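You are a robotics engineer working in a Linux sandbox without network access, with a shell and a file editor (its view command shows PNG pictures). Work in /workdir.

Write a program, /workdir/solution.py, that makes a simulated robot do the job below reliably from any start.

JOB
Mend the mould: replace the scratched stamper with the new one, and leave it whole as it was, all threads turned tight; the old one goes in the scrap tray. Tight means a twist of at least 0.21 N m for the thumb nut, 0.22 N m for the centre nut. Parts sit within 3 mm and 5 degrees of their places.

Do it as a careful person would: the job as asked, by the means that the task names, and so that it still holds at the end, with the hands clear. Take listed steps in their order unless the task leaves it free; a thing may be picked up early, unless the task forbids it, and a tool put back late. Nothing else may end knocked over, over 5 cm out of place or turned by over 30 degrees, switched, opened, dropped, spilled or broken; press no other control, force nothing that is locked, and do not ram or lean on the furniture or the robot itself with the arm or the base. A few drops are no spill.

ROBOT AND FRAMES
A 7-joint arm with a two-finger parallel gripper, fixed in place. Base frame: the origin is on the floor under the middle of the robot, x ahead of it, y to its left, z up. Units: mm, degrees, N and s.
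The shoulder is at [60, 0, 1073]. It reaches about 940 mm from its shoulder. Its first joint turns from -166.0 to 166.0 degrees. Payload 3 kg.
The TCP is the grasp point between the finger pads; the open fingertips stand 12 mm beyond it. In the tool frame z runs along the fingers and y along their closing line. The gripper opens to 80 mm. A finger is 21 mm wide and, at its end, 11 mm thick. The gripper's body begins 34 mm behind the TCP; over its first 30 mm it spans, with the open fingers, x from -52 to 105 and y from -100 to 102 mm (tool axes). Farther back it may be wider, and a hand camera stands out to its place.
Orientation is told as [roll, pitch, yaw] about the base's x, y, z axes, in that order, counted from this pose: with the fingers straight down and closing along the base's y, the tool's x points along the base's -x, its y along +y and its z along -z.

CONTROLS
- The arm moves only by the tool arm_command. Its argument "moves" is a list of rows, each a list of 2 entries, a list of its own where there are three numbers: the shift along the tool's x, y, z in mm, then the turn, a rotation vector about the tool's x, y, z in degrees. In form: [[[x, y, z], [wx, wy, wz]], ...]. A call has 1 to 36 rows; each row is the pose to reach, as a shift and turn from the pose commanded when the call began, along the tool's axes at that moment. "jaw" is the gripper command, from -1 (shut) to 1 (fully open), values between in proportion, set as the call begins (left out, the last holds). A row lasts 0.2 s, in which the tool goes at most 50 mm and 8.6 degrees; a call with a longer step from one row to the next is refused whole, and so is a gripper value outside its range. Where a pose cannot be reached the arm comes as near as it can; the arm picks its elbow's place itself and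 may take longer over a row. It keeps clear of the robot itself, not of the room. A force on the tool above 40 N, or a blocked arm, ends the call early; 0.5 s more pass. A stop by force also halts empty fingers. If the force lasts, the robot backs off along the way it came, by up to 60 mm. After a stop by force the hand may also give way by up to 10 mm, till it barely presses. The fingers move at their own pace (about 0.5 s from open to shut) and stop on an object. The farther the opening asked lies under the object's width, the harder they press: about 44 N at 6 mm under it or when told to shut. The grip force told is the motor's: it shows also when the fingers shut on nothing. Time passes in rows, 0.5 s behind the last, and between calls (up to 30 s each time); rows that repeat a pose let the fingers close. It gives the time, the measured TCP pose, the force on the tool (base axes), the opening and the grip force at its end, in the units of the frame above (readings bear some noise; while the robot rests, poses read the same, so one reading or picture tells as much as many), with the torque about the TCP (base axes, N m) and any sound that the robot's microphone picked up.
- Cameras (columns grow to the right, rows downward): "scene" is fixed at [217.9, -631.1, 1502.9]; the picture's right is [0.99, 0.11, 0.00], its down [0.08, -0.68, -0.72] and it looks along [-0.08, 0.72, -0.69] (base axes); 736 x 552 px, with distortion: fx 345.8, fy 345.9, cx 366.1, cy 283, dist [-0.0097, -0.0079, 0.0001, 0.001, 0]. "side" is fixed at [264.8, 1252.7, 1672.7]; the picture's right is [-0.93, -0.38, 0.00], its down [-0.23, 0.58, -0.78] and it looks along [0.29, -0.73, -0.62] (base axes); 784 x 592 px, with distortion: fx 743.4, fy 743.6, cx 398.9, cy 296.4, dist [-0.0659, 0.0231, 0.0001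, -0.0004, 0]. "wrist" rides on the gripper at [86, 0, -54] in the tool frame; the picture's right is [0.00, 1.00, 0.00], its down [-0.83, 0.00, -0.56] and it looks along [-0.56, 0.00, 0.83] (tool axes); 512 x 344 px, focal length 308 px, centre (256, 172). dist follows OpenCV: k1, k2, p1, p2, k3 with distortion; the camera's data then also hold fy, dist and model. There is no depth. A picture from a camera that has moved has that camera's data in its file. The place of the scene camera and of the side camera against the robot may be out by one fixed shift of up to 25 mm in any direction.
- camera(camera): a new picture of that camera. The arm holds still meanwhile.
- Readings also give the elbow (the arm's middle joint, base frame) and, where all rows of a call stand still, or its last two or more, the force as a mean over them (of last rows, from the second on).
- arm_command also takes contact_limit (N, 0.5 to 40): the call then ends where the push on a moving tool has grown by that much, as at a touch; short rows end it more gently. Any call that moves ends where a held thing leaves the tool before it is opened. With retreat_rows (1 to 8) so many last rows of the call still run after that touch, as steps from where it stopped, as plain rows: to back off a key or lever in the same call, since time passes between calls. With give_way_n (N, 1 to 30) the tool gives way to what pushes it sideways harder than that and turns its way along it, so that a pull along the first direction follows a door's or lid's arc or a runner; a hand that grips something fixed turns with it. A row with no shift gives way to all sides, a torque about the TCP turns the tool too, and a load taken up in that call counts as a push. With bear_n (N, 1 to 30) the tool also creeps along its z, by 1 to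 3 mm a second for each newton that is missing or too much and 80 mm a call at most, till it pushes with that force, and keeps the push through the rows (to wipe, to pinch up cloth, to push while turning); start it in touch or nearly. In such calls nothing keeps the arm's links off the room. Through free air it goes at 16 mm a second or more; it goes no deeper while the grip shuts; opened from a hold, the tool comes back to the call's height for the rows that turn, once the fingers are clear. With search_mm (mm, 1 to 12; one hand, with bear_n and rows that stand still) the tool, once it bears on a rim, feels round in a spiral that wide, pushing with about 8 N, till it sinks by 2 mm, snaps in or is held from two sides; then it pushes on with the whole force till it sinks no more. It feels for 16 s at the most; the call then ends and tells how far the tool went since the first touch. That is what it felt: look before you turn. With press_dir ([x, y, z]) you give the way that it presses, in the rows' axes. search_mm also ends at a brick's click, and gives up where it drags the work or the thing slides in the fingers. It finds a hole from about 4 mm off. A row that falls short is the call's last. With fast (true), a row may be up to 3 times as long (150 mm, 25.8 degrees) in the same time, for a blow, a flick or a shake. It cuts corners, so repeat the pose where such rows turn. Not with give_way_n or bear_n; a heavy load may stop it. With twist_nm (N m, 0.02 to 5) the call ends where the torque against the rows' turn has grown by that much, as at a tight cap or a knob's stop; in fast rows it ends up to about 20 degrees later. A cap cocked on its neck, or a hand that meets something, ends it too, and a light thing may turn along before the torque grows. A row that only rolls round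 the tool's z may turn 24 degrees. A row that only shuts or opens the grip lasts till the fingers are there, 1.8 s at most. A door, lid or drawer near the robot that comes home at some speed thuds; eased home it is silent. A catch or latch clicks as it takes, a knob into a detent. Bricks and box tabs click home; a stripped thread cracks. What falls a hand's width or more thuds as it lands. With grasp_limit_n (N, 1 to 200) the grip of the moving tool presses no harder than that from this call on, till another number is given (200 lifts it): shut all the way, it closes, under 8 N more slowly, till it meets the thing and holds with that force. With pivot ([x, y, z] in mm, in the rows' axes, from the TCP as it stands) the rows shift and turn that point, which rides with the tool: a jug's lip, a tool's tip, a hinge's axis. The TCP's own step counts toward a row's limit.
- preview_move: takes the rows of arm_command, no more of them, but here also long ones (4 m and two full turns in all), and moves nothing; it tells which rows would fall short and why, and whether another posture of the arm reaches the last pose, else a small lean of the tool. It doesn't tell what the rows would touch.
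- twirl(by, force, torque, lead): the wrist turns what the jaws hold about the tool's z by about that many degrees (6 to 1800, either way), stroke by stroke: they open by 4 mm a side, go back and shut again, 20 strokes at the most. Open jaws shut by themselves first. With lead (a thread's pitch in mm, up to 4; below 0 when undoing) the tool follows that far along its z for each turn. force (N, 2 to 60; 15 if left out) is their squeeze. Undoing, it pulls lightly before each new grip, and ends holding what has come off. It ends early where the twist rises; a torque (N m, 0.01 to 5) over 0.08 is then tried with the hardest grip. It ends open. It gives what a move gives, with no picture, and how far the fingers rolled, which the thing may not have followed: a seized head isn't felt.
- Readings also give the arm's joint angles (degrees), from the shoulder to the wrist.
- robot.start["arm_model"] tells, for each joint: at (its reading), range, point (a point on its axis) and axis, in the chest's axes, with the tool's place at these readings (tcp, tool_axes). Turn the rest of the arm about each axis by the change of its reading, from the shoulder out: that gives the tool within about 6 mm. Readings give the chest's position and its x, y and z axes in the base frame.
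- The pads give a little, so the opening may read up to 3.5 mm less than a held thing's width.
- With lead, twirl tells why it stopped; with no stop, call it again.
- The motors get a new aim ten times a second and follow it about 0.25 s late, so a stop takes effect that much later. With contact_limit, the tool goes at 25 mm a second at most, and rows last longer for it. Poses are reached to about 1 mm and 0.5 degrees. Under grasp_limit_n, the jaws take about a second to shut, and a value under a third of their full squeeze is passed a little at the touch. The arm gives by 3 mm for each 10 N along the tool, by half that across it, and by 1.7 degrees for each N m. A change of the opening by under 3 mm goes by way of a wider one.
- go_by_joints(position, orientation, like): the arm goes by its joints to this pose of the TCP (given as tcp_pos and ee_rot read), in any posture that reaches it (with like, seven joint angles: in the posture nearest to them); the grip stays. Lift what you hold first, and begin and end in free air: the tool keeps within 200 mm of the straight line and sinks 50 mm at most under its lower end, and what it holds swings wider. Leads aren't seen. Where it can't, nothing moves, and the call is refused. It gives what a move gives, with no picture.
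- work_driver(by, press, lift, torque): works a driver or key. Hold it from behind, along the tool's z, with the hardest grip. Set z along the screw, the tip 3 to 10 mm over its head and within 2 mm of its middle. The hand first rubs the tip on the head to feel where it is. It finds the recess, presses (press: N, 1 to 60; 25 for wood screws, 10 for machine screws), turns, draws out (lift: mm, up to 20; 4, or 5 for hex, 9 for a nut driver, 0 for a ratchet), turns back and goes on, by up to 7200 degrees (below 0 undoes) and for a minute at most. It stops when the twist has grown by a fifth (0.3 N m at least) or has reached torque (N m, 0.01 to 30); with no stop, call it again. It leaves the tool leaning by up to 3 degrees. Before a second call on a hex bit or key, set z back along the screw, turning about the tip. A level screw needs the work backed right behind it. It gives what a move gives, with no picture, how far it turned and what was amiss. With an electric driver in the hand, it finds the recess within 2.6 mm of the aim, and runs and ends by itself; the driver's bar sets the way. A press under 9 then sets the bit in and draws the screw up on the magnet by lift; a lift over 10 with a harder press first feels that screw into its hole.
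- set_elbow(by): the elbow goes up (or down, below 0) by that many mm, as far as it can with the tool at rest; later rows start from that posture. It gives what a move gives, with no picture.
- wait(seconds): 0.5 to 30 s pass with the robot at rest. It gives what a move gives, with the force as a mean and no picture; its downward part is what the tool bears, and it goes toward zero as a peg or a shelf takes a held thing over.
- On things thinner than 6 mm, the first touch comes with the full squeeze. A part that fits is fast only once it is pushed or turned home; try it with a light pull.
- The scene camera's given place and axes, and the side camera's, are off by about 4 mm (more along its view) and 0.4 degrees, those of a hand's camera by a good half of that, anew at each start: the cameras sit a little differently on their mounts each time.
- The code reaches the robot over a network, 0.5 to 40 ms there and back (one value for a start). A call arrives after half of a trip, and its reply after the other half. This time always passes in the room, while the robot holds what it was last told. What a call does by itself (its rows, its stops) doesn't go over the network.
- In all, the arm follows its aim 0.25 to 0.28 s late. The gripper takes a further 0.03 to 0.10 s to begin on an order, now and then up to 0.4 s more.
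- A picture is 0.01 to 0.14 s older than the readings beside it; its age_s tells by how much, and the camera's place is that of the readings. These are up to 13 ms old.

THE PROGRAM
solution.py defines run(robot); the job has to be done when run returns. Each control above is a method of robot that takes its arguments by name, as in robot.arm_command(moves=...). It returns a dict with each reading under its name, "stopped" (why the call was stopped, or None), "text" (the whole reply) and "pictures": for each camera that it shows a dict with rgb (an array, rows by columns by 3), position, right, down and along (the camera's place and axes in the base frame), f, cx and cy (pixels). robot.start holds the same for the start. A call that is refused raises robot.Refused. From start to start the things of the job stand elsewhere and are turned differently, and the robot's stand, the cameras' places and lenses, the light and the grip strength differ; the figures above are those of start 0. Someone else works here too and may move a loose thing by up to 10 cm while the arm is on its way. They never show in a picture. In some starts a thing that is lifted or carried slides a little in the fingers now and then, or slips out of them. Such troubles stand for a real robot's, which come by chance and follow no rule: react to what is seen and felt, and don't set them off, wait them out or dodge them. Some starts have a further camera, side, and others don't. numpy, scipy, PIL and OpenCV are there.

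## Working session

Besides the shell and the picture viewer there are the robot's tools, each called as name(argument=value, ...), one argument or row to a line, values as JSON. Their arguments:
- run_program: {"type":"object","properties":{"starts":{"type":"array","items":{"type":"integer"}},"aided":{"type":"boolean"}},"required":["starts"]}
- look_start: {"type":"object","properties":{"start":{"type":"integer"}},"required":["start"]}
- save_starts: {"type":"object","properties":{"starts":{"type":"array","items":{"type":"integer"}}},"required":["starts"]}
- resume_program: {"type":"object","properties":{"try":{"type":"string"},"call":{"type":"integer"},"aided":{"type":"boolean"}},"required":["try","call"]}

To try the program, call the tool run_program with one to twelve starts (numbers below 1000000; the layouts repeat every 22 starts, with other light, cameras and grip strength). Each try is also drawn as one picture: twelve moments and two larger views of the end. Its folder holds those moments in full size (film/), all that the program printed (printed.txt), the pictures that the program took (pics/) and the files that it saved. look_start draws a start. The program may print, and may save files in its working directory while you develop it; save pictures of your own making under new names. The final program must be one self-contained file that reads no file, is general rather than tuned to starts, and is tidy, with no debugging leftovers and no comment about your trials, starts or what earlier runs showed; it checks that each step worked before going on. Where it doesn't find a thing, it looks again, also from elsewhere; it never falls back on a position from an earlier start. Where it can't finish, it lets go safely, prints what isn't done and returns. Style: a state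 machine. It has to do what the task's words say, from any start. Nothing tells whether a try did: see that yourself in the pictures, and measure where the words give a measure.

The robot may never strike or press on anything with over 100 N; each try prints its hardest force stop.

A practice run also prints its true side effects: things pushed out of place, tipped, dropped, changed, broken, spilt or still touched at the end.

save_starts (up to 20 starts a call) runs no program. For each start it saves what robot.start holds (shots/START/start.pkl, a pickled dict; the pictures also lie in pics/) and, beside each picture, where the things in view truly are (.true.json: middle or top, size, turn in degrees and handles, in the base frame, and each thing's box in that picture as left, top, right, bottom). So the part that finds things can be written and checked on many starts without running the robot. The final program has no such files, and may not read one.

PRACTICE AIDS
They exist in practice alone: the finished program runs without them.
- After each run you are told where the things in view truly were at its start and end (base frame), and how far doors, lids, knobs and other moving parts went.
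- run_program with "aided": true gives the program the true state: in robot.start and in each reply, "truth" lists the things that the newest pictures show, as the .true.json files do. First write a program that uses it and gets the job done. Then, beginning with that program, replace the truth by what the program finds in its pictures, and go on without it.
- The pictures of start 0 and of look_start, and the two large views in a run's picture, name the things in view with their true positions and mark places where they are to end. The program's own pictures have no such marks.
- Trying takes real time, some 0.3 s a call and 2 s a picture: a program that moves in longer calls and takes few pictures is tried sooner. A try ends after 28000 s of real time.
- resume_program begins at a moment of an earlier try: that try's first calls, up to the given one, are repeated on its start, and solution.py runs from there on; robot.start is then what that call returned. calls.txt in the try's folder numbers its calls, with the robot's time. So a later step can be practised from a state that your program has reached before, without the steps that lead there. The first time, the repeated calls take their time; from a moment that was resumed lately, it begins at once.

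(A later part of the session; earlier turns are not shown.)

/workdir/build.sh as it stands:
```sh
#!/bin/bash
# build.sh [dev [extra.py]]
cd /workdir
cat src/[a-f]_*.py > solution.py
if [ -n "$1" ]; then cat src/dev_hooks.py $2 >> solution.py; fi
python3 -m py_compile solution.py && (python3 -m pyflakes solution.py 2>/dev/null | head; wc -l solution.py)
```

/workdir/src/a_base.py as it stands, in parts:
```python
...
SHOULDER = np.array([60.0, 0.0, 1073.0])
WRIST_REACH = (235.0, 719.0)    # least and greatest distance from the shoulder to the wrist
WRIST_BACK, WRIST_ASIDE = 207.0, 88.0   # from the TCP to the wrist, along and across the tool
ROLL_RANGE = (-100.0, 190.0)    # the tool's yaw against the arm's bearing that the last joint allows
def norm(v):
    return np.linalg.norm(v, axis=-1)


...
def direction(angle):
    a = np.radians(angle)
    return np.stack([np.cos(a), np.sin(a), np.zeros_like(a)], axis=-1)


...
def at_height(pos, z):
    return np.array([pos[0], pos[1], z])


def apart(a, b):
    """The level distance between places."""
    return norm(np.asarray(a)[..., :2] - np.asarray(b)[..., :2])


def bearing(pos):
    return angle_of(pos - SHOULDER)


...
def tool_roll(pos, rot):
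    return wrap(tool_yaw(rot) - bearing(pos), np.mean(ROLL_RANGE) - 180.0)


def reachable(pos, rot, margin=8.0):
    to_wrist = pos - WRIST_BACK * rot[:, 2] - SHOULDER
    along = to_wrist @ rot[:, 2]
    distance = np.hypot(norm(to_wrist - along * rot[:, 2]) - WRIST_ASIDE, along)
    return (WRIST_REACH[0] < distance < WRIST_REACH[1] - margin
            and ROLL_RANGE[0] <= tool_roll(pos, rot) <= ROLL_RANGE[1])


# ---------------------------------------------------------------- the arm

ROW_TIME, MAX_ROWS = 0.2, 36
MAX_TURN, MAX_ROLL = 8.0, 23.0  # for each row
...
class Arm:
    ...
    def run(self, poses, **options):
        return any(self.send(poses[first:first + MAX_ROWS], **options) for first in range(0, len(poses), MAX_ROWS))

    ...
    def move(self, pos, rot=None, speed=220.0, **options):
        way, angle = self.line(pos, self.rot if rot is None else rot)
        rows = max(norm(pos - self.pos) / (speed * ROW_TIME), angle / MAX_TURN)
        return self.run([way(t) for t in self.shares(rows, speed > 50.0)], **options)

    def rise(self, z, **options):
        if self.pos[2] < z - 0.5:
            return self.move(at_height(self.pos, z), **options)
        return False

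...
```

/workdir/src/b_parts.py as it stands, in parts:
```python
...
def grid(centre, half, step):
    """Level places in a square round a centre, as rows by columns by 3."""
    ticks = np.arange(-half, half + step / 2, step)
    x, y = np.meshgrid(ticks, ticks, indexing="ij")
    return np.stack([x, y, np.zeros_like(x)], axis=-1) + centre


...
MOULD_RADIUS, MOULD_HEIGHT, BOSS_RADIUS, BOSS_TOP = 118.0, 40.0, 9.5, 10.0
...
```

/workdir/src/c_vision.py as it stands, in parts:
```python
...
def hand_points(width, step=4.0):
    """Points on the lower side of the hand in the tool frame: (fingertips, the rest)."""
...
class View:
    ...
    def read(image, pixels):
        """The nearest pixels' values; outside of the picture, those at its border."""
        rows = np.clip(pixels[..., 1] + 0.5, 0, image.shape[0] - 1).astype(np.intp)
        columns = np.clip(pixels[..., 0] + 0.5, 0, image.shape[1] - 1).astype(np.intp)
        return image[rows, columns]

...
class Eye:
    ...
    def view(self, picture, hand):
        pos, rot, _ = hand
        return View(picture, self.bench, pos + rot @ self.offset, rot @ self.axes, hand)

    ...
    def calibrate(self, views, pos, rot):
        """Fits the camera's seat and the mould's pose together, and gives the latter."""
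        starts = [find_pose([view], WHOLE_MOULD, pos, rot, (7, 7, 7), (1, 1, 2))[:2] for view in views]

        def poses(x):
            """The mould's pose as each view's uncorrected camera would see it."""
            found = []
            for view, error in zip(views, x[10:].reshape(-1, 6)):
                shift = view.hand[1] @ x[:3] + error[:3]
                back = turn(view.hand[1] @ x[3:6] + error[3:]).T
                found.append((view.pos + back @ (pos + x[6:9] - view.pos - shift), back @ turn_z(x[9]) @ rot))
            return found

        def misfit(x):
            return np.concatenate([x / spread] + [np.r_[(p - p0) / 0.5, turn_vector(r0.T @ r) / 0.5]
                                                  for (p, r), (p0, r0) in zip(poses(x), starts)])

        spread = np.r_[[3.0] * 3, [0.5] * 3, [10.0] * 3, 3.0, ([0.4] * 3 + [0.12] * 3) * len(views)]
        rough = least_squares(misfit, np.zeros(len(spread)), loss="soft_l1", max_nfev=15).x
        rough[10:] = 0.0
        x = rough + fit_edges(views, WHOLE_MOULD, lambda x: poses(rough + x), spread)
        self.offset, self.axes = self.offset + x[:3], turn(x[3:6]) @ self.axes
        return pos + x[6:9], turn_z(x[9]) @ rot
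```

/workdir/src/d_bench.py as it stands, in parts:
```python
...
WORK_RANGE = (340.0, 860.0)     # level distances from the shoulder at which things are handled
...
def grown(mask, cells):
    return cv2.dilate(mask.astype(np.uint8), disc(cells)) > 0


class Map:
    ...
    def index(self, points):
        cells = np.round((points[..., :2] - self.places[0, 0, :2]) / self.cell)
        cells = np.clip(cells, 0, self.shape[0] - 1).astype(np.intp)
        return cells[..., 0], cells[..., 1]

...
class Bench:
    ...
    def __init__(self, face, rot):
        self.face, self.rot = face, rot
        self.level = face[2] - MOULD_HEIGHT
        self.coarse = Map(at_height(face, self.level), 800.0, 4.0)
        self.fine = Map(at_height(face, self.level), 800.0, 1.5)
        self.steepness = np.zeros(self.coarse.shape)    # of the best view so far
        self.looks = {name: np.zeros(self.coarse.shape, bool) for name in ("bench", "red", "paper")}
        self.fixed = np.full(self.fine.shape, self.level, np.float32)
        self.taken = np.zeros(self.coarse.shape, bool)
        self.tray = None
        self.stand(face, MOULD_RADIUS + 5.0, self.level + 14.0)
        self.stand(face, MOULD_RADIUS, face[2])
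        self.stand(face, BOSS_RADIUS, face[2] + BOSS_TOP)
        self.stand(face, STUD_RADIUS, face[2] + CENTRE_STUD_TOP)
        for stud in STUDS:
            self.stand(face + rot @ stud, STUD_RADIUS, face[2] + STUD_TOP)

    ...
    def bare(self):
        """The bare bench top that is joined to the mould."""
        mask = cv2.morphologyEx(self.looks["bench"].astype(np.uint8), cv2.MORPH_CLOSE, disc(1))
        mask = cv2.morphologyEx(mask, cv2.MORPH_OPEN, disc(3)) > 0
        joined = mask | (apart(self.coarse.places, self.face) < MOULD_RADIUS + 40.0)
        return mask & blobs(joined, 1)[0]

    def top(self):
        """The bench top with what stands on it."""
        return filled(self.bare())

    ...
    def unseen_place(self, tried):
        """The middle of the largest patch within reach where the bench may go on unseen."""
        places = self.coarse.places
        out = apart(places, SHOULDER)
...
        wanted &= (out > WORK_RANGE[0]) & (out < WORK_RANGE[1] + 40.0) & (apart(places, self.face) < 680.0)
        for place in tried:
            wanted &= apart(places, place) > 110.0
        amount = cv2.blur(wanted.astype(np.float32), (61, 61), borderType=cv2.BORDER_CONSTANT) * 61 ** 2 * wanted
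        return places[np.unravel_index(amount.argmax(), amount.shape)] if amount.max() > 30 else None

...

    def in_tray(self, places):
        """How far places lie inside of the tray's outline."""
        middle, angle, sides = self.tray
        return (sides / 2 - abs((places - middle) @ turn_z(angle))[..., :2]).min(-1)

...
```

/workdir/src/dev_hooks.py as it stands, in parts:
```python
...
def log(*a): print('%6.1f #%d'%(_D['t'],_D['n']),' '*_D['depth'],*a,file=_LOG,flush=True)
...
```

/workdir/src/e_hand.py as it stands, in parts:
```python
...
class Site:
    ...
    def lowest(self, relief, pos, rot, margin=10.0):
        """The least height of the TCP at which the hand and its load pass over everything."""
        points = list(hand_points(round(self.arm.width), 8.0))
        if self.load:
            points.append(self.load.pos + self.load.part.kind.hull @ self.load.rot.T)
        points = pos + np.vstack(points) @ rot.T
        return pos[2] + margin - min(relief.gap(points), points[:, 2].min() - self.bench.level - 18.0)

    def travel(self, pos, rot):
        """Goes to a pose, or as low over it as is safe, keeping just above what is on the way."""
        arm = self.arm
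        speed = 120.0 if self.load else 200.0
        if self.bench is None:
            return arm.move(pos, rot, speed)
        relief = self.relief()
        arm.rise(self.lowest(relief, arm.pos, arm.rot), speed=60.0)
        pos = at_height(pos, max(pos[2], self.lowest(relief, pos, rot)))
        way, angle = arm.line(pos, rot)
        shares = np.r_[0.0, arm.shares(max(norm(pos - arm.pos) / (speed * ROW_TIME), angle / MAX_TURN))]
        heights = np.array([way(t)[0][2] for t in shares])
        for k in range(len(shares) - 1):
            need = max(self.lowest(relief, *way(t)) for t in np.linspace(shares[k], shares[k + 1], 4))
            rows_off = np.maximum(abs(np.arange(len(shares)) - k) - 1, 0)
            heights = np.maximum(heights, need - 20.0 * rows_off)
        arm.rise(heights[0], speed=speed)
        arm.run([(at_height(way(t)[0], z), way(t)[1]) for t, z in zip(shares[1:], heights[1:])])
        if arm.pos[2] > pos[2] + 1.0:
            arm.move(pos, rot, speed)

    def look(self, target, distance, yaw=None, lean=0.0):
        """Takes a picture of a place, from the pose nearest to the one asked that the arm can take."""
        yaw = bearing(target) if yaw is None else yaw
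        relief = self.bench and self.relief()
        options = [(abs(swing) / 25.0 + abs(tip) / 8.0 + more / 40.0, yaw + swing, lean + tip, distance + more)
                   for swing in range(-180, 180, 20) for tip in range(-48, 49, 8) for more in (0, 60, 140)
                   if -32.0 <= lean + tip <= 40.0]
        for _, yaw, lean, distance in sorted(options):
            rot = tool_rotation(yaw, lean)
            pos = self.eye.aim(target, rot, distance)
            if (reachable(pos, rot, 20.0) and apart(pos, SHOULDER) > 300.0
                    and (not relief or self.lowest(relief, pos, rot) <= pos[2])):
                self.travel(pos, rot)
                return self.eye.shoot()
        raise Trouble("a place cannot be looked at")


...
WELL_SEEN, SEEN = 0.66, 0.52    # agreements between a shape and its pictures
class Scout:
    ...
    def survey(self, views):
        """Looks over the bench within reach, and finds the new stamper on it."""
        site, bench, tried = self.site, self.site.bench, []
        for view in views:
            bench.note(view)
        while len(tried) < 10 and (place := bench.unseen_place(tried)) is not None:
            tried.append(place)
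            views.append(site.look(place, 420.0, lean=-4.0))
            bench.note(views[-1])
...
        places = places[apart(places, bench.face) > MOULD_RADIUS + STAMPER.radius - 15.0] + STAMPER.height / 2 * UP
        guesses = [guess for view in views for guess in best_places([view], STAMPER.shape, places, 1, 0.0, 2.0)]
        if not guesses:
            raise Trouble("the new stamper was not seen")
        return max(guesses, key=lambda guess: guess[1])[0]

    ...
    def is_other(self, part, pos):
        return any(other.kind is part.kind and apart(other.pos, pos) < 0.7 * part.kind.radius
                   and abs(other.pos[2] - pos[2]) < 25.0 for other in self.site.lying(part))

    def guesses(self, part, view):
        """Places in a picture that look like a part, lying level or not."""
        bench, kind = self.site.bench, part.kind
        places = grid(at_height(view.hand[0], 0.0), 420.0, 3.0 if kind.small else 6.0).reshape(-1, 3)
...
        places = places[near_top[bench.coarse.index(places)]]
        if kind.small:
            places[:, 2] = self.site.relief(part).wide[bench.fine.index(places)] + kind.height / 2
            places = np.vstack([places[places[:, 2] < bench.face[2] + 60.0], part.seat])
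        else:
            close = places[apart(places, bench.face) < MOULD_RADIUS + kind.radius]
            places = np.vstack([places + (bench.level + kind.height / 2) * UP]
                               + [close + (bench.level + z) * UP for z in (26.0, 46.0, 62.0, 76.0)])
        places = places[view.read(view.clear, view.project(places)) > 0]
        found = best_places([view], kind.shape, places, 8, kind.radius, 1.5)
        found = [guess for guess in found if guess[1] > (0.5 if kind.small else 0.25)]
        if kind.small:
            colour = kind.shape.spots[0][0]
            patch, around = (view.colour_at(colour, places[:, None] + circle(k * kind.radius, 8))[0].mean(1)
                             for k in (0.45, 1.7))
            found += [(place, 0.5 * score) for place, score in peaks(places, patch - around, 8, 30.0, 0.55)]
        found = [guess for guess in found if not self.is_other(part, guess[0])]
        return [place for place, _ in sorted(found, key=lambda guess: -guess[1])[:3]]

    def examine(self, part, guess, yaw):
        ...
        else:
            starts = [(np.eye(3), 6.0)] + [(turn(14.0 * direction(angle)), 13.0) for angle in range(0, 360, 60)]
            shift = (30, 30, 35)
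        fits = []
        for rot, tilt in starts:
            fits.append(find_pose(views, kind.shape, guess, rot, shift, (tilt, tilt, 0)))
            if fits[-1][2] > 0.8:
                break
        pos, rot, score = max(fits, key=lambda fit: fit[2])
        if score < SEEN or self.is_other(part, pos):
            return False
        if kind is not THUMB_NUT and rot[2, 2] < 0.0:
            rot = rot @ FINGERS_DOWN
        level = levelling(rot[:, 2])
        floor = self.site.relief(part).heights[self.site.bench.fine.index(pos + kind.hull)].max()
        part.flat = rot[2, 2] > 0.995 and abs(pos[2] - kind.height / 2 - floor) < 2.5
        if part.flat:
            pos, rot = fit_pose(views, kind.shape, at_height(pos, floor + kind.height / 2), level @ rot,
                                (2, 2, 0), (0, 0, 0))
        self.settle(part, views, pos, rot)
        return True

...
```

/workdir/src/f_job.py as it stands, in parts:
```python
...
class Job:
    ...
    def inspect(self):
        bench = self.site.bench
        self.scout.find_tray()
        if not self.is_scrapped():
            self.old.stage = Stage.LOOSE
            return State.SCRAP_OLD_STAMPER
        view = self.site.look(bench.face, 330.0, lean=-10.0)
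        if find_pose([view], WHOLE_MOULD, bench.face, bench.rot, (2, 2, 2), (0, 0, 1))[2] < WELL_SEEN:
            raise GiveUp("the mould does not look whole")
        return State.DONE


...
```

View /tmp/a.png

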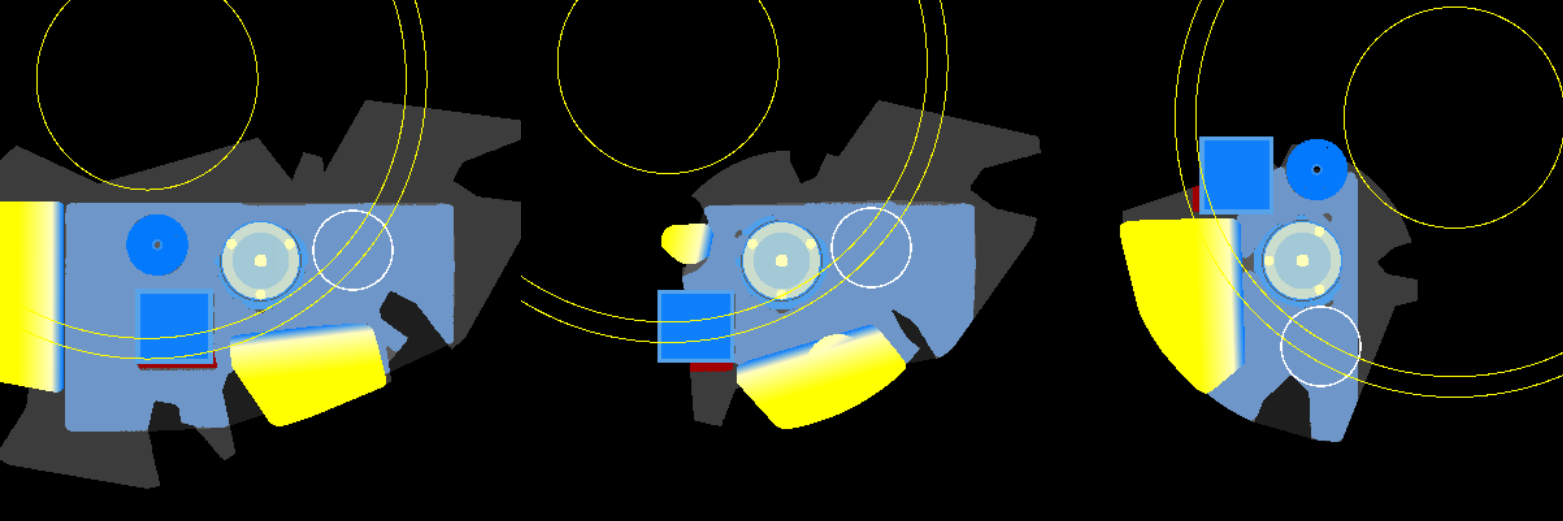

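```bash
cd /workdir && cat > ed.py <<'E'
def sub(f,*pairs):
    p=f'/workdir/src/{f}.py'; s=open(p).read()
    for a,b in zip(pairs[::2],pairs[1::2]):
        assert s.count(a)==1,(f,s.count(a),a)
        s=s.replace(a,b)
    open(p,'w').write(s)
def between(f,a,b,new):
    p=f'/workdir/src/{f}.py'; s=open(p).read(); assert s.count(a)==1,(f,s.count(a),a)
    i=s.index(a); j=s.index(b,i) if b else len(s); open(p,'w').write(s[:i]+new+s[j:])
E
python3 - <<'E'
from ed import *
sub('d_bench','("bench", "red", "paper")','("bench", "red", "paper", "steel")',
'''        wanted = grown(self.bare(), 2) & (self.steepness == 0)
''','''        things = grown(self.looks["red"] | self.looks["steel"], 1) & grown(self.bare(), 40)
        wanted = grown(self.bare() | things, 2) & (self.steepness == 0)
''',
'''    def in_tray(self''','''    def open_places(self, places, margin):
        """Those of some places that lie on or near the bench top, in reach and off the card."""
        card = (self.fixed[self.fine.index(places)] > self.level + 45.0) & (apart(places, self.face) > MOULD_RADIUS)
        return places[grown(self.top(), int(margin / self.coarse.cell))[self.coarse.index(places)] & ~card
                      & (apart(places, SHOULDER) < WORK_RANGE[1] + 80.0)]

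    def in_tray(self''')
sub('c_vision','pos, rot, (7, 7, 7), (1, 1, 2))','pos, rot, (14, 14, 10), (1, 1, 2))')
sub('e_hand','''        places = bench.coarse.places[grown(bench.top(), 5)]
''','''        places = bench.open_places(bench.coarse.places, 20.0)
''',
'''        bench = self.site.bench
        places = grid(at_height(centre, bench.level), 1000.0, 200.0).reshape(-1, 3)
        near_top = grown(bench.top(), 15)
        places = places[near_top[bench.coarse.index(places)] & (apart(places, SHOULDER) < WORK_RANGE[1] + 80.0)]
''','''        bench = self.site.bench
        places = bench.open_places(grid(at_height(centre, bench.level), 800.0, 200.0), 60.0)
''',
'''        places = grid(at_height(view.hand[0], 0.0), 420.0, 3.0 if kind.small else 6.0).reshape(-1, 3)
        near_top = grown(bench.top(), 15)
        places = places[near_top[bench.coarse.index(places)]]
''','''        places = bench.open_places(grid(at_height(view.hand[0], 0.0), 420.0, 3.0 if kind.small else 6.0), 60.0)
''',
'''        pos, rot, score = max(fits, key=lambda fit: fit[2])
        if score < SEEN or self.is_other(part, pos):
            return False
''','''        pos, rot, score = max(fits, key=lambda fit: fit[2])
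        relief = self.site.relief(part)
        afloat = np.percentile((pos + kind.hull @ rot.T)[:, 2] - relief.heights[relief.cells.index(pos + kind.hull @ rot.T)], 8)
        if score < SEEN or self.is_other(part, pos) or not -12.0 < afloat < 45.0:
            return False
''',
'''floor = self.site.relief(part).heights[self.site.bench.fine.index(pos + kind.hull)].max()''','''floor = relief.heights[relief.cells.index(pos + kind.hull)].max()''',
)
between('e_hand','''        speed = 120.0 if self.load else 200.0''','''    def look(self''','''        speed = 120.0 if self.load else 180.0
        relief = self.bench and self.relief()
        arm.rise(self.lowest(relief, arm.pos, arm.rot), speed=60.0)
        pos = at_height(pos, max(pos[2], self.lowest(relief, pos, rot)))
        line, angle = arm.line(pos, rot)
        shares = np.r_[0.0, arm.shares(max(norm(pos - arm.pos) / (speed * ROW_TIME), angle / MAX_TURN))]
        drawn_in = np.array([excess_reach(*line(t)) for t in shares]) * (shares > 0.0) * (shares < 1.0)

        def way(t):
            place, turned = line(t)
            return place - np.interp(t, shares, drawn_in) * direction(bearing(place)), turned

        heights = np.array([way(t)[0][2] for t in shares])
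        for k in range(len(shares) - 1):
            need = max(self.lowest(relief, *way(t)) for t in np.linspace(shares[k], shares[k + 1], 4))
            rows_off = np.maximum(abs(np.arange(len(shares)) - k) - 1, 0)
            heights = np.maximum(heights, need - 20.0 * rows_off)
        arm.rise(heights[0], speed=speed)
        arm.run([(at_height(way(t)[0], z), way(t)[1]) for t, z in zip(shares[1:], heights[1:])])
        if arm.pos[2] > pos[2] + 1.0:
            arm.move(pos, rot, speed)

''')
sub('e_hand','''        points = list(hand_points(''','''        if not relief:
            return -np.inf
        points = list(hand_points(''','''                    and (not relief or self.lowest(relief, pos, rot) <= pos[2])):''','''                    and self.lowest(relief, pos, rot) <= pos[2]):''')
between('a_base','def reachable(','# ---------------------------------------------------------------- the arm','''def wrist_distance(pos, rot):
    to_wrist = pos - WRIST_BACK * rot[:, 2] - SHOULDER
    along = to_wrist @ rot[:, 2]
    return np.hypot(norm(to_wrist - along * rot[:, 2]) - WRIST_ASIDE, along)


def excess_reach(pos, rot):
    """How far a pose has to be drawn in toward the robot to be in easy reach."""
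    return 1.1 * max(0.0, wrist_distance(pos, rot) - WRIST_REACH[1] + 8.0)


def reachable(pos, rot, margin=8.0):
    return (WRIST_REACH[0] < wrist_distance(pos, rot) < WRIST_REACH[1] - margin
            and ROLL_RANGE[0] <= tool_roll(pos, rot) <= ROLL_RANGE[1])


''')
E
cat > lg.sh <<'E'
#!/bin/bash
# lg.sh run_start [pattern of lines to drop]
f=$(ls -d /workdir/runs/$1* | tail -1)/log.txt
grep -v '^ *[0-9.]* #[0-9]* *\. \| shot [0-9]\| fit \[' $f | grep -v "${2:-NOTHING}" | cut -c1-${W:-200}
E
chmod +x lg.sh; ./build.sh dev
```

```text
1886 solution.py
```

run_program(
  starts=[4,6],
  aided=true,
)

```text
start 4: the program ran to its end; ended at 1873 s after 1221 calls; force stops 0; side effects: none; picture: runs/019_start4/film.png
truly, at the start (base frame, mm): stamper middle [432.0, 129.0, 746.0], turned -24.0 degrees; clamp ring middle [518.0, 400.0, 786.0], turned -90.0 degrees; thick washer middle [622.0, 400.0, 795.0], turned -90.0 degrees; thick washer middle [466.0, 490.0, 795.0], turned -90.0 degrees; thick washer middle [466.0, 310.0, 795.0], turned -90.0 degrees; thumb nut middle [622.0, 400.0, 807.0], turned -90.0 degrees; thumb nut middle [466.0, 490.0, 807.0], turned -90.0 degrees; thumb nut middle [466.0, 310.0, 807.0], turned -90.0 degrees; centre nut middle [518.0, 400.0, 801.0], turned -90.0 degrees; scratched stamper middle [518.0, 400.0, 786.0], turned -90.0 degrees; scrap tray top [720.0, 135.0, 744.0], turned -90.0 degrees
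truly, at the end (base frame, mm): stamper middle [518.0, 399.0, 786.0], turned -10.0 degrees; clamp ring middle [518.0, 400.0, 786.0], turned -90.0 degrees; thick washer middle [658.0, 292.0, 744.0], turned -30.0 degrees; thick washer middle [566.0, 155.0, 744.0], turned -105.0 degrees; thick washer middle [491.0, -13.0, 744.0], turned -120.0 degrees; thumb nut middle [554.0, 212.0, 748.0], turned 82.0 degrees; thumb nut middle [386.0, 524.0, 748.0], turned -130.0 degrees; thumb nut middle [551.0, 28.0, 748.0], turned 66.0 degrees; centre nut middle [518.0, 400.0, 801.0], turned -135.0 degrees; scratched stamper middle [720.0, 131.0, 750.0], turned -117.0 degrees; scrap tray top [721.0, 133.0, 744.0], turned -90.0 degrees; scrap tray middle [721.0, 133.0, 751.0], turned -90.0 degrees; leaflet middle [799.0, 519.0, 873.0], turned -97.0 degrees
FIT_WASHERS: the washer 1 lies where the fingers cannot get at it
FIT_WASHERS: the washer 1 lies where the fingers cannot get at it
FIT_WASHERS: no grasp of the washer 1 serves
FIT_WASHERS: the washer 1 lies where the fingers cannot get at it
FIT_WASHERS: the washer 1 lies where the fingers cannot get at it
FIT_WASHERS: the washer 1 lies where the fingers cannot get at it
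FIT_WASHERS: the washer 1 lies where the fingers cannot get at it
FIT_WASHERS: no grasp of the washer 1 serves
FIT_WASHERS: the washer 1 lies where the fingers cannot get at it
FIT_WASHERS: no grasp of the washer 1 serves
FIT_WASHERS: the washer 1 lies where the fingers cannot get at it
FIT_WASHERS: the washer 1 lies where the fingers cannot get at it
FIT_WASHERS: the washer 1 lies where the fingers cannot get at it
FIT_WASHERS: the fingers met something on their way down
FIT_WASHERS: the washer 1 lies where the fingers cannot get at it
FIT_WASHERS: the washer 1 lies where the fingers cannot get at it
FIT_WASHERS: no grasp of the washer 1 serves
FIT_WASHERS: the washer 1 lies where the fingers cannot get at it
FIT_WASHERS: the washer 1 lies where the fingers cannot get at it
FIT_WASHERS: the washer 1 lies where the fingers cannot get at it
FIT_WASHERS: no grasp of the washer 1 serves
FIT_WASHERS: no grasp of the washer 1 serves
FIT_WASHERS: no grasp of the washer 1 serves
FIT_WASHERS: the washer 1 lies where the fingers cannot get at it
FIT_WASHERS: no grasp of the washer 1 serves
FIT_WASHERS: the washer 1 lies where the fingers cannot get at it
Not done from FIT_WASHERS on: the washer 1 lies where the fingers cannot get at it.
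  The thumb nut 1 is lying on the bench.
  The thumb nut 2 is lying on the bench.
  The thumb nut 3 is lying on the bench.
  The washer 1 is not at its place.
  The washer 2 is lying on the bench.
  The washer 3 is lying on the bench.
  The clamp ring is at its place.
  The centre nut is turned tight.
  The scratched stamper is in the scrap tray.
  The new stamper is at its place.

start 6: the program ran to its end; ended at 1426 s after 797 calls; force stops 1, the hardest at 40 N; side effects: none; picture: runs/019_start6/film.png
truly, at the start (base frame, mm): stamper middle [496.0, 336.0, 746.0], turned 138.0 degrees; clamp ring middle [568.0, 550.0, 786.0], turned -90.0 degrees; thick washer middle [672.0, 550.0, 795.0], turned -90.0 degrees; thick washer middle [516.0, 640.0, 795.0], turned -90.0 degrees; thick washer middle [516.0, 460.0, 795.0], turned -90.0 degrees; thumb nut middle [672.0, 550.0, 807.0], turned -90.0 degrees; thumb nut middle [516.0, 640.0, 807.0], turned -90.0 degrees; thumb nut middle [516.0, 460.0, 807.0], turned -90.0 degrees; centre nut middle [568.0, 550.0, 801.0], turned -90.0 degrees; scratched stamper middle [568.0, 550.0, 786.0], turned -90.0 degrees; scrap tray top [770.0, 285.0, 744.0], turned -90.0 degrees
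truly, at the end (base frame, mm): stamper middle [568.0, 550.0, 786.0], turned 153.0 degrees; clamp ring middle [568.0, 550.0, 786.0], turned -90.0 degrees; thick washer middle [672.0, 551.0, 795.0], turned -90.0 degrees; thick washer middle [516.0, 640.0, 795.0], turned 74.0 degrees; thick washer middle [515.0, 460.0, 795.0], turned -90.0 degrees; thumb nut middle [708.0, 555.0, 748.0], turned 103.0 degrees; thumb nut middle [427.0, 675.0, 748.0], turned -125.0 degrees; thumb nut middle [612.0, 254.0, 748.0], turned 153.0 degrees; centre nut middle [568.0, 550.0, 801.0], turned -34.0 degrees; scratched stamper middle [772.0, 286.0, 750.0], turned -101.0 degrees; scrap tray top [772.0, 285.0, 744.0], turned -90.0 degrees; leaflet middle [832.0, 757.0, 873.0], turned -83.0 degrees; scrap tray middle [772.0, 285.0, 751.0], turned -90.0 degrees
LIFT_RING: the clamp ring does not come free
LIFT_RING: the clamp ring does not come free
LIFT_RING: the clamp ring does not come free
LIFT_RING: the clamp ring does not come free
SCREW_ON_CENTRE_NUT: the part has slipped out of the fingers
FIT_RING: the clamp ring does not go on
SCREW_ON_THUMB_NUTS: the arm was stopped: stopped in row 10: the force on the tool passed its limit at 40 N (the readings are from after the stop); the commanded pose is now the measured one
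Not done from SCREW_ON_THUMB_NUTS on: the thumb nut 1 was not found.
  The thumb nut 1 is not at its place.
  The thumb nut 2 is lying on the bench.
  The thumb nut 3 is lying on the bench.
  The washer 1 is at its place.
  The washer 2 is at its place.
  The washer 3 is at its place.
  The clamp ring is at its place.
  The centre nut is turned tight.
  The scratched stamper is in the scrap tray.
  The new stamper is at its place.
```

```bash
cd /workdir && wc -l src/*.py && cat lg.sh && cat build.sh && cat src/a_base.py
```

```text
  265 src/a_base.py
  142 src/b_parts.py
  313 src/c_vision.py
  178 src/d_bench.py
    6 src/dev_head.py
   85 src/dev_hooks.py
  649 src/e_hand.py
  254 src/f_job.py
 1892 total
#!/bin/bash
# lg.sh run_start [pattern of lines to drop]
f=$(ls -d /workdir/runs/$1* | tail -1)/log.txt
grep -v '^ *[0-9.]* #[0-9]* *\. \| shot [0-9]\| fit \[' $f | grep -v "${2:-NOTHING}" | cut -c1-${W:-200}
#!/bin/bash
# build.sh [dev [extra.py]]
cd /workdir
cat src/[a-f]_*.py > solution.py
if [ -n "$1" ]; then cat src/dev_hooks.py $2 >> solution.py; fi
python3 -m py_compile solution.py && (python3 -m pyflakes solution.py 2>/dev/null | head; wc -l solution.py)
"""Mend the mould: swap the scratched stamper for the new one and build the mould up again.

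The job is a state machine (class Job). All places come from the pictures; the constants are
the dimensions of the robot and of the parts. Units: mm, degrees, N, N m.
"""
from collections import Counter
from copy import copy
from dataclasses import dataclass
from enum import Enum, auto
from functools import lru_cache

import cv2
import numpy as np
from scipy.ndimage import map_coordinates
from scipy.optimize import least_squares
from scipy.spatial.transform import Rotation


class Trouble(Exception):
    """A step did not work; it may be tried again."""


class Dropped(Trouble):
    """The held part has left the fingers."""


class GiveUp(Exception):
    """The job cannot be finished."""


# ---------------------------------------------------------------- geometry

UP = np.array([0.0, 0.0, 1.0])
FINGERS_DOWN = np.diag([-1.0, 1.0, -1.0])
SHOULDER = np.array([60.0, 0.0, 1073.0])
WRIST_REACH = (235.0, 719.0)    # least and greatest distance from the shoulder to the wrist
WRIST_BACK, WRIST_ASIDE = 207.0, 88.0   # from the TCP to the wrist, along and across the tool
ROLL_RANGE = (-100.0, 190.0)    # the tool's yaw against the arm's bearing that the last joint allows


def norm(v):
    return np.linalg.norm(v, axis=-1)


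def turn(vector):
    return Rotation.from_rotvec(vector, degrees=True).as_matrix()


def turn_z(angle):
    return turn(np.multiply.outer(angle, UP))


def turn_vector(rot):
    return Rotation.from_matrix(rot).as_rotvec(degrees=True)


def wrap(angle, lowest=-180.0, period=360.0):
    return (angle - lowest) % period + lowest


def direction(angle):
    a = np.radians(angle)
    return np.stack([np.cos(a), np.sin(a), np.zeros_like(a)], axis=-1)


def angle_of(v):
    return np.degrees(np.arctan2(v[..., 1], v[..., 0]))


def at_height(pos, z):
    return np.array([pos[0], pos[1], z])


def apart(a, b):
    """The level distance between places."""
    return norm(np.asarray(a)[..., :2] - np.asarray(b)[..., :2])


def bearing(pos):
    return angle_of(pos - SHOULDER)


def tilt_of(rot):
    return np.degrees(np.arccos(min(1.0, abs(rot[2, 2]))))


def levelling(axis):
    """The least turn that brings an axis upright."""
    sideways = np.cross(axis, UP)
    return turn(sideways / (norm(sideways) + 1e-9) * np.degrees(np.arccos(np.clip(axis[2], -1.0, 1.0))))


def tool_rotation(yaw, lean=0.0):
    """Fingers down, turned by yaw; lean tips them forward, away from the hand camera."""
    return turn_z(yaw) @ turn([0.0, -lean, 0.0]) @ FINGERS_DOWN


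def tool_yaw(rot):
    return angle_of(rot[:, 1]) - 90.0


def tool_roll(pos, rot):
    return wrap(tool_yaw(rot) - bearing(pos), np.mean(ROLL_RANGE) - 180.0)


def wrist_distance(pos, rot):
    to_wrist = pos - WRIST_BACK * rot[:, 2] - SHOULDER
    along = to_wrist @ rot[:, 2]
    return np.hypot(norm(to_wrist - along * rot[:, 2]) - WRIST_ASIDE, along)


def excess_reach(pos, rot):
    """How far a pose has to be drawn in toward the robot to be in easy reach."""
    return 1.1 * max(0.0, wrist_distance(pos, rot) - WRIST_REACH[1] + 8.0)


def reachable(pos, rot, margin=8.0):
    return (WRIST_REACH[0] < wrist_distance(pos, rot) < WRIST_REACH[1] - margin
            and ROLL_RANGE[0] <= tool_roll(pos, rot) <= ROLL_RANGE[1])


# ---------------------------------------------------------------- the arm

ROW_TIME, MAX_ROWS = 0.2, 36
MAX_TURN, MAX_ROLL = 8.0, 23.0  # for each row
HARDEST = 200
READING_VARIANCE = 0.65 ** 2
FEELING = {"contact_limit", "twist_nm", "bear_n"}   # options under which a call may end early


class Arm:
    """Moves the tool to poses in the base frame.

    The arm follows its commanded pose more closely than single readings tell, so that pose is
    carried along from call to call, and the readings are averaged into it.
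    """

    def __init__(self, robot):
        self.robot = robot
        self.reading = robot.start
        self.held_width = None
        self.restart_estimate()

    @property
    def width(self):
        return self.reading["gripper_width"]

    def measured(self):
        rot = Rotation.from_euler("xyz", self.reading["ee_rot"], degrees=True).as_matrix()
        return np.array(self.reading["tcp_pos"], float), rot @ FINGERS_DOWN

    def restart_estimate(self):
        self.pos, self.rot = self.measured()
        self.variance = READING_VARIANCE * np.eye(3)
        self.samples = 1

    def fuse_reading(self):
        pos, rot = self.measured()
        if norm(pos - self.pos) > 4.0 or norm(turn_vector(self.rot.T @ rot)) > 1.5:
            return self.restart_estimate()
        gain = self.variance @ np.linalg.inv(self.variance + READING_VARIANCE * np.eye(3))
        self.pos = self.pos + gain @ (pos - self.pos)
        self.variance = self.variance - gain @ self.variance + 1e-3 * np.eye(3)
        self.samples = min(self.samples + 1, 20)
        self.rot = self.rot @ turn(turn_vector(self.rot.T @ rot) / self.samples)

    def send(self, poses, bound=False, **options):
        """Runs rows given as poses, and tells whether a touch or a twist ended them early.

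        bound says that the hand grips something fixed, so that its readings are strained.
        """
        rows, before = [], np.zeros(3)
        for pos, rot in poses:
            vector = turn_vector(self.rot.T @ rot)
            if norm(vector - before) > 180.0:
                vector = vector * (1.0 - 360.0 / norm(vector))
            rows.append([(self.rot.T @ (pos - self.pos)).round(4).tolist(), vector.round(4).tolist()])
            before = vector
        last, start = self.reading, self.pos
        self.reading = self.robot.arm_command(moves=rows, **options)
        text, stopped = self.reading["text"], self.reading["stopped"]
        way = poses[-1][0] - start
        if stopped and "on the row's line" in text and norm(way) > 1.0 and norm(before) < 1.0:
            way = way / norm(way)
            self.pos = start + way * ((self.measured()[0] - start) @ way)
            self.variance = self.variance + READING_VARIANCE * np.outer(way, way)
        elif stopped or "out of reach" in text or {"bear_n", "give_way_n"} & set(options):
            self.restart_estimate()
        else:
            self.pos, self.rot = poses[-1]
            if not bound and norm(np.subtract(self.reading["tcp_pos"], last["tcp_pos"])) > 0.3:
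                self.fuse_reading()
        if self.held_width and ("left the tool" in text or self.width < self.held_width - 5.0):
            self.held_width = None
            raise Dropped("the part has slipped out of the fingers")
        if stopped and ("passed its limit" in text or not FEELING & set(options)):
            raise Trouble(f"the arm was stopped: {stopped}")
        if "out of reach" in text and norm(self.pos - poses[-1][0]) > 3.0 and not stopped:
            raise Trouble("a pose was out of reach")
        return bool(stopped)

    def run(self, poses, **options):
        return any(self.send(poses[first:first + MAX_ROWS], **options) for first in range(0, len(poses), MAX_ROWS))

    def line(self, pos, rot):
        """The straight way to a pose, turning the way round that the last joint allows.

        It gives the poses at shares of the way, and the angle turned in all.
        """
        start, yaw = self.pos, tool_yaw(self.rot)
        swing = wrap(bearing(pos) - bearing(start)) + tool_roll(pos, rot) - tool_roll(start, self.rot)
        slant = turn_z(-yaw) @ self.rot
        change = turn_vector(slant.T @ turn_z(-yaw - swing) @ rot)
        return (lambda t: (start + t * (pos - start), turn_z(yaw + t * swing) @ slant @ turn(t * change)),
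                abs(swing) + norm(change))

    @staticmethod
    def shares(rows, gentle=True):
        """The shares of a way at which so many rows end, with a soft start and stop."""
        count = max(1, int(np.ceil(rows)))
        steps = np.r_[0.4, np.ones(count - 1), 0.45, 0.15] if gentle and count > 2 else np.ones(count)
        return np.cumsum(steps) / steps.sum()

    def move(self, pos, rot=None, speed=220.0, **options):
        way, angle = self.line(pos, self.rot if rot is None else rot)
        rows = max(norm(pos - self.pos) / (speed * ROW_TIME), angle / MAX_TURN)
        return self.run([way(t) for t in self.shares(rows, speed > 50.0)], **options)

    def rise(self, z, **options):
        if self.pos[2] < z - 0.5:
            return self.move(at_height(self.pos, z), **options)
        return False

    def feel(self, z, force=4.0, speed=6.0, **options):
        """Goes slowly straight up or down to a height; true if it met something on the way."""
        return self.move(at_height(self.pos, z), speed=speed, contact_limit=force, **options)

    def spin(self, angle, lead=0.0, step=MAX_ROLL, pause=0, **options):
        """Turns clockwise about the upright through the TCP, sinking by lead for each turn."""
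        rolls = tilt_of(self.rot) < 1.0
        down = self.rot[:, 2] if rolls else -UP
        count = int(np.ceil(abs(angle) / min(step, MAX_ROLL if rolls else MAX_TURN)))
        return self.run([(self.pos + down * lead * a / 360.0, turn(down * a) @ self.rot)
                         for a in np.r_[np.zeros(pause), np.linspace(0.0, angle, count + 1)[1:]]], **options)

    @staticmethod
    def jaw(width):
        return float(np.clip(width / 40.0 - 1.0, -1.0, 1.0))

    def set_jaw(self, width, **options):
        """Works the fingers, and waits till they have come to rest."""
        self.held_width = None
        for _ in range(4):
            before = self.width
            self.send([(self.pos, self.rot)] * 3, bound=True, jaw=self.jaw(width), **options)
            pressing = width == 0 and self.reading["finger_force"] > 10.0
            if abs(self.width - width) < 1.5 or pressing or abs(self.width - before) < 0.2:
                break

    def grip(self, width, force=HARDEST):
        """Shuts the fingers on something that is that wide."""
        self.set_jaw(0, grasp_limit_n=force)
        if not -3.5 < self.width - width < 2.0:
            raise Trouble(f"the fingers hold {self.width:.0f} mm in place of {width:.0f} mm")
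        self.held_width = self.width
```

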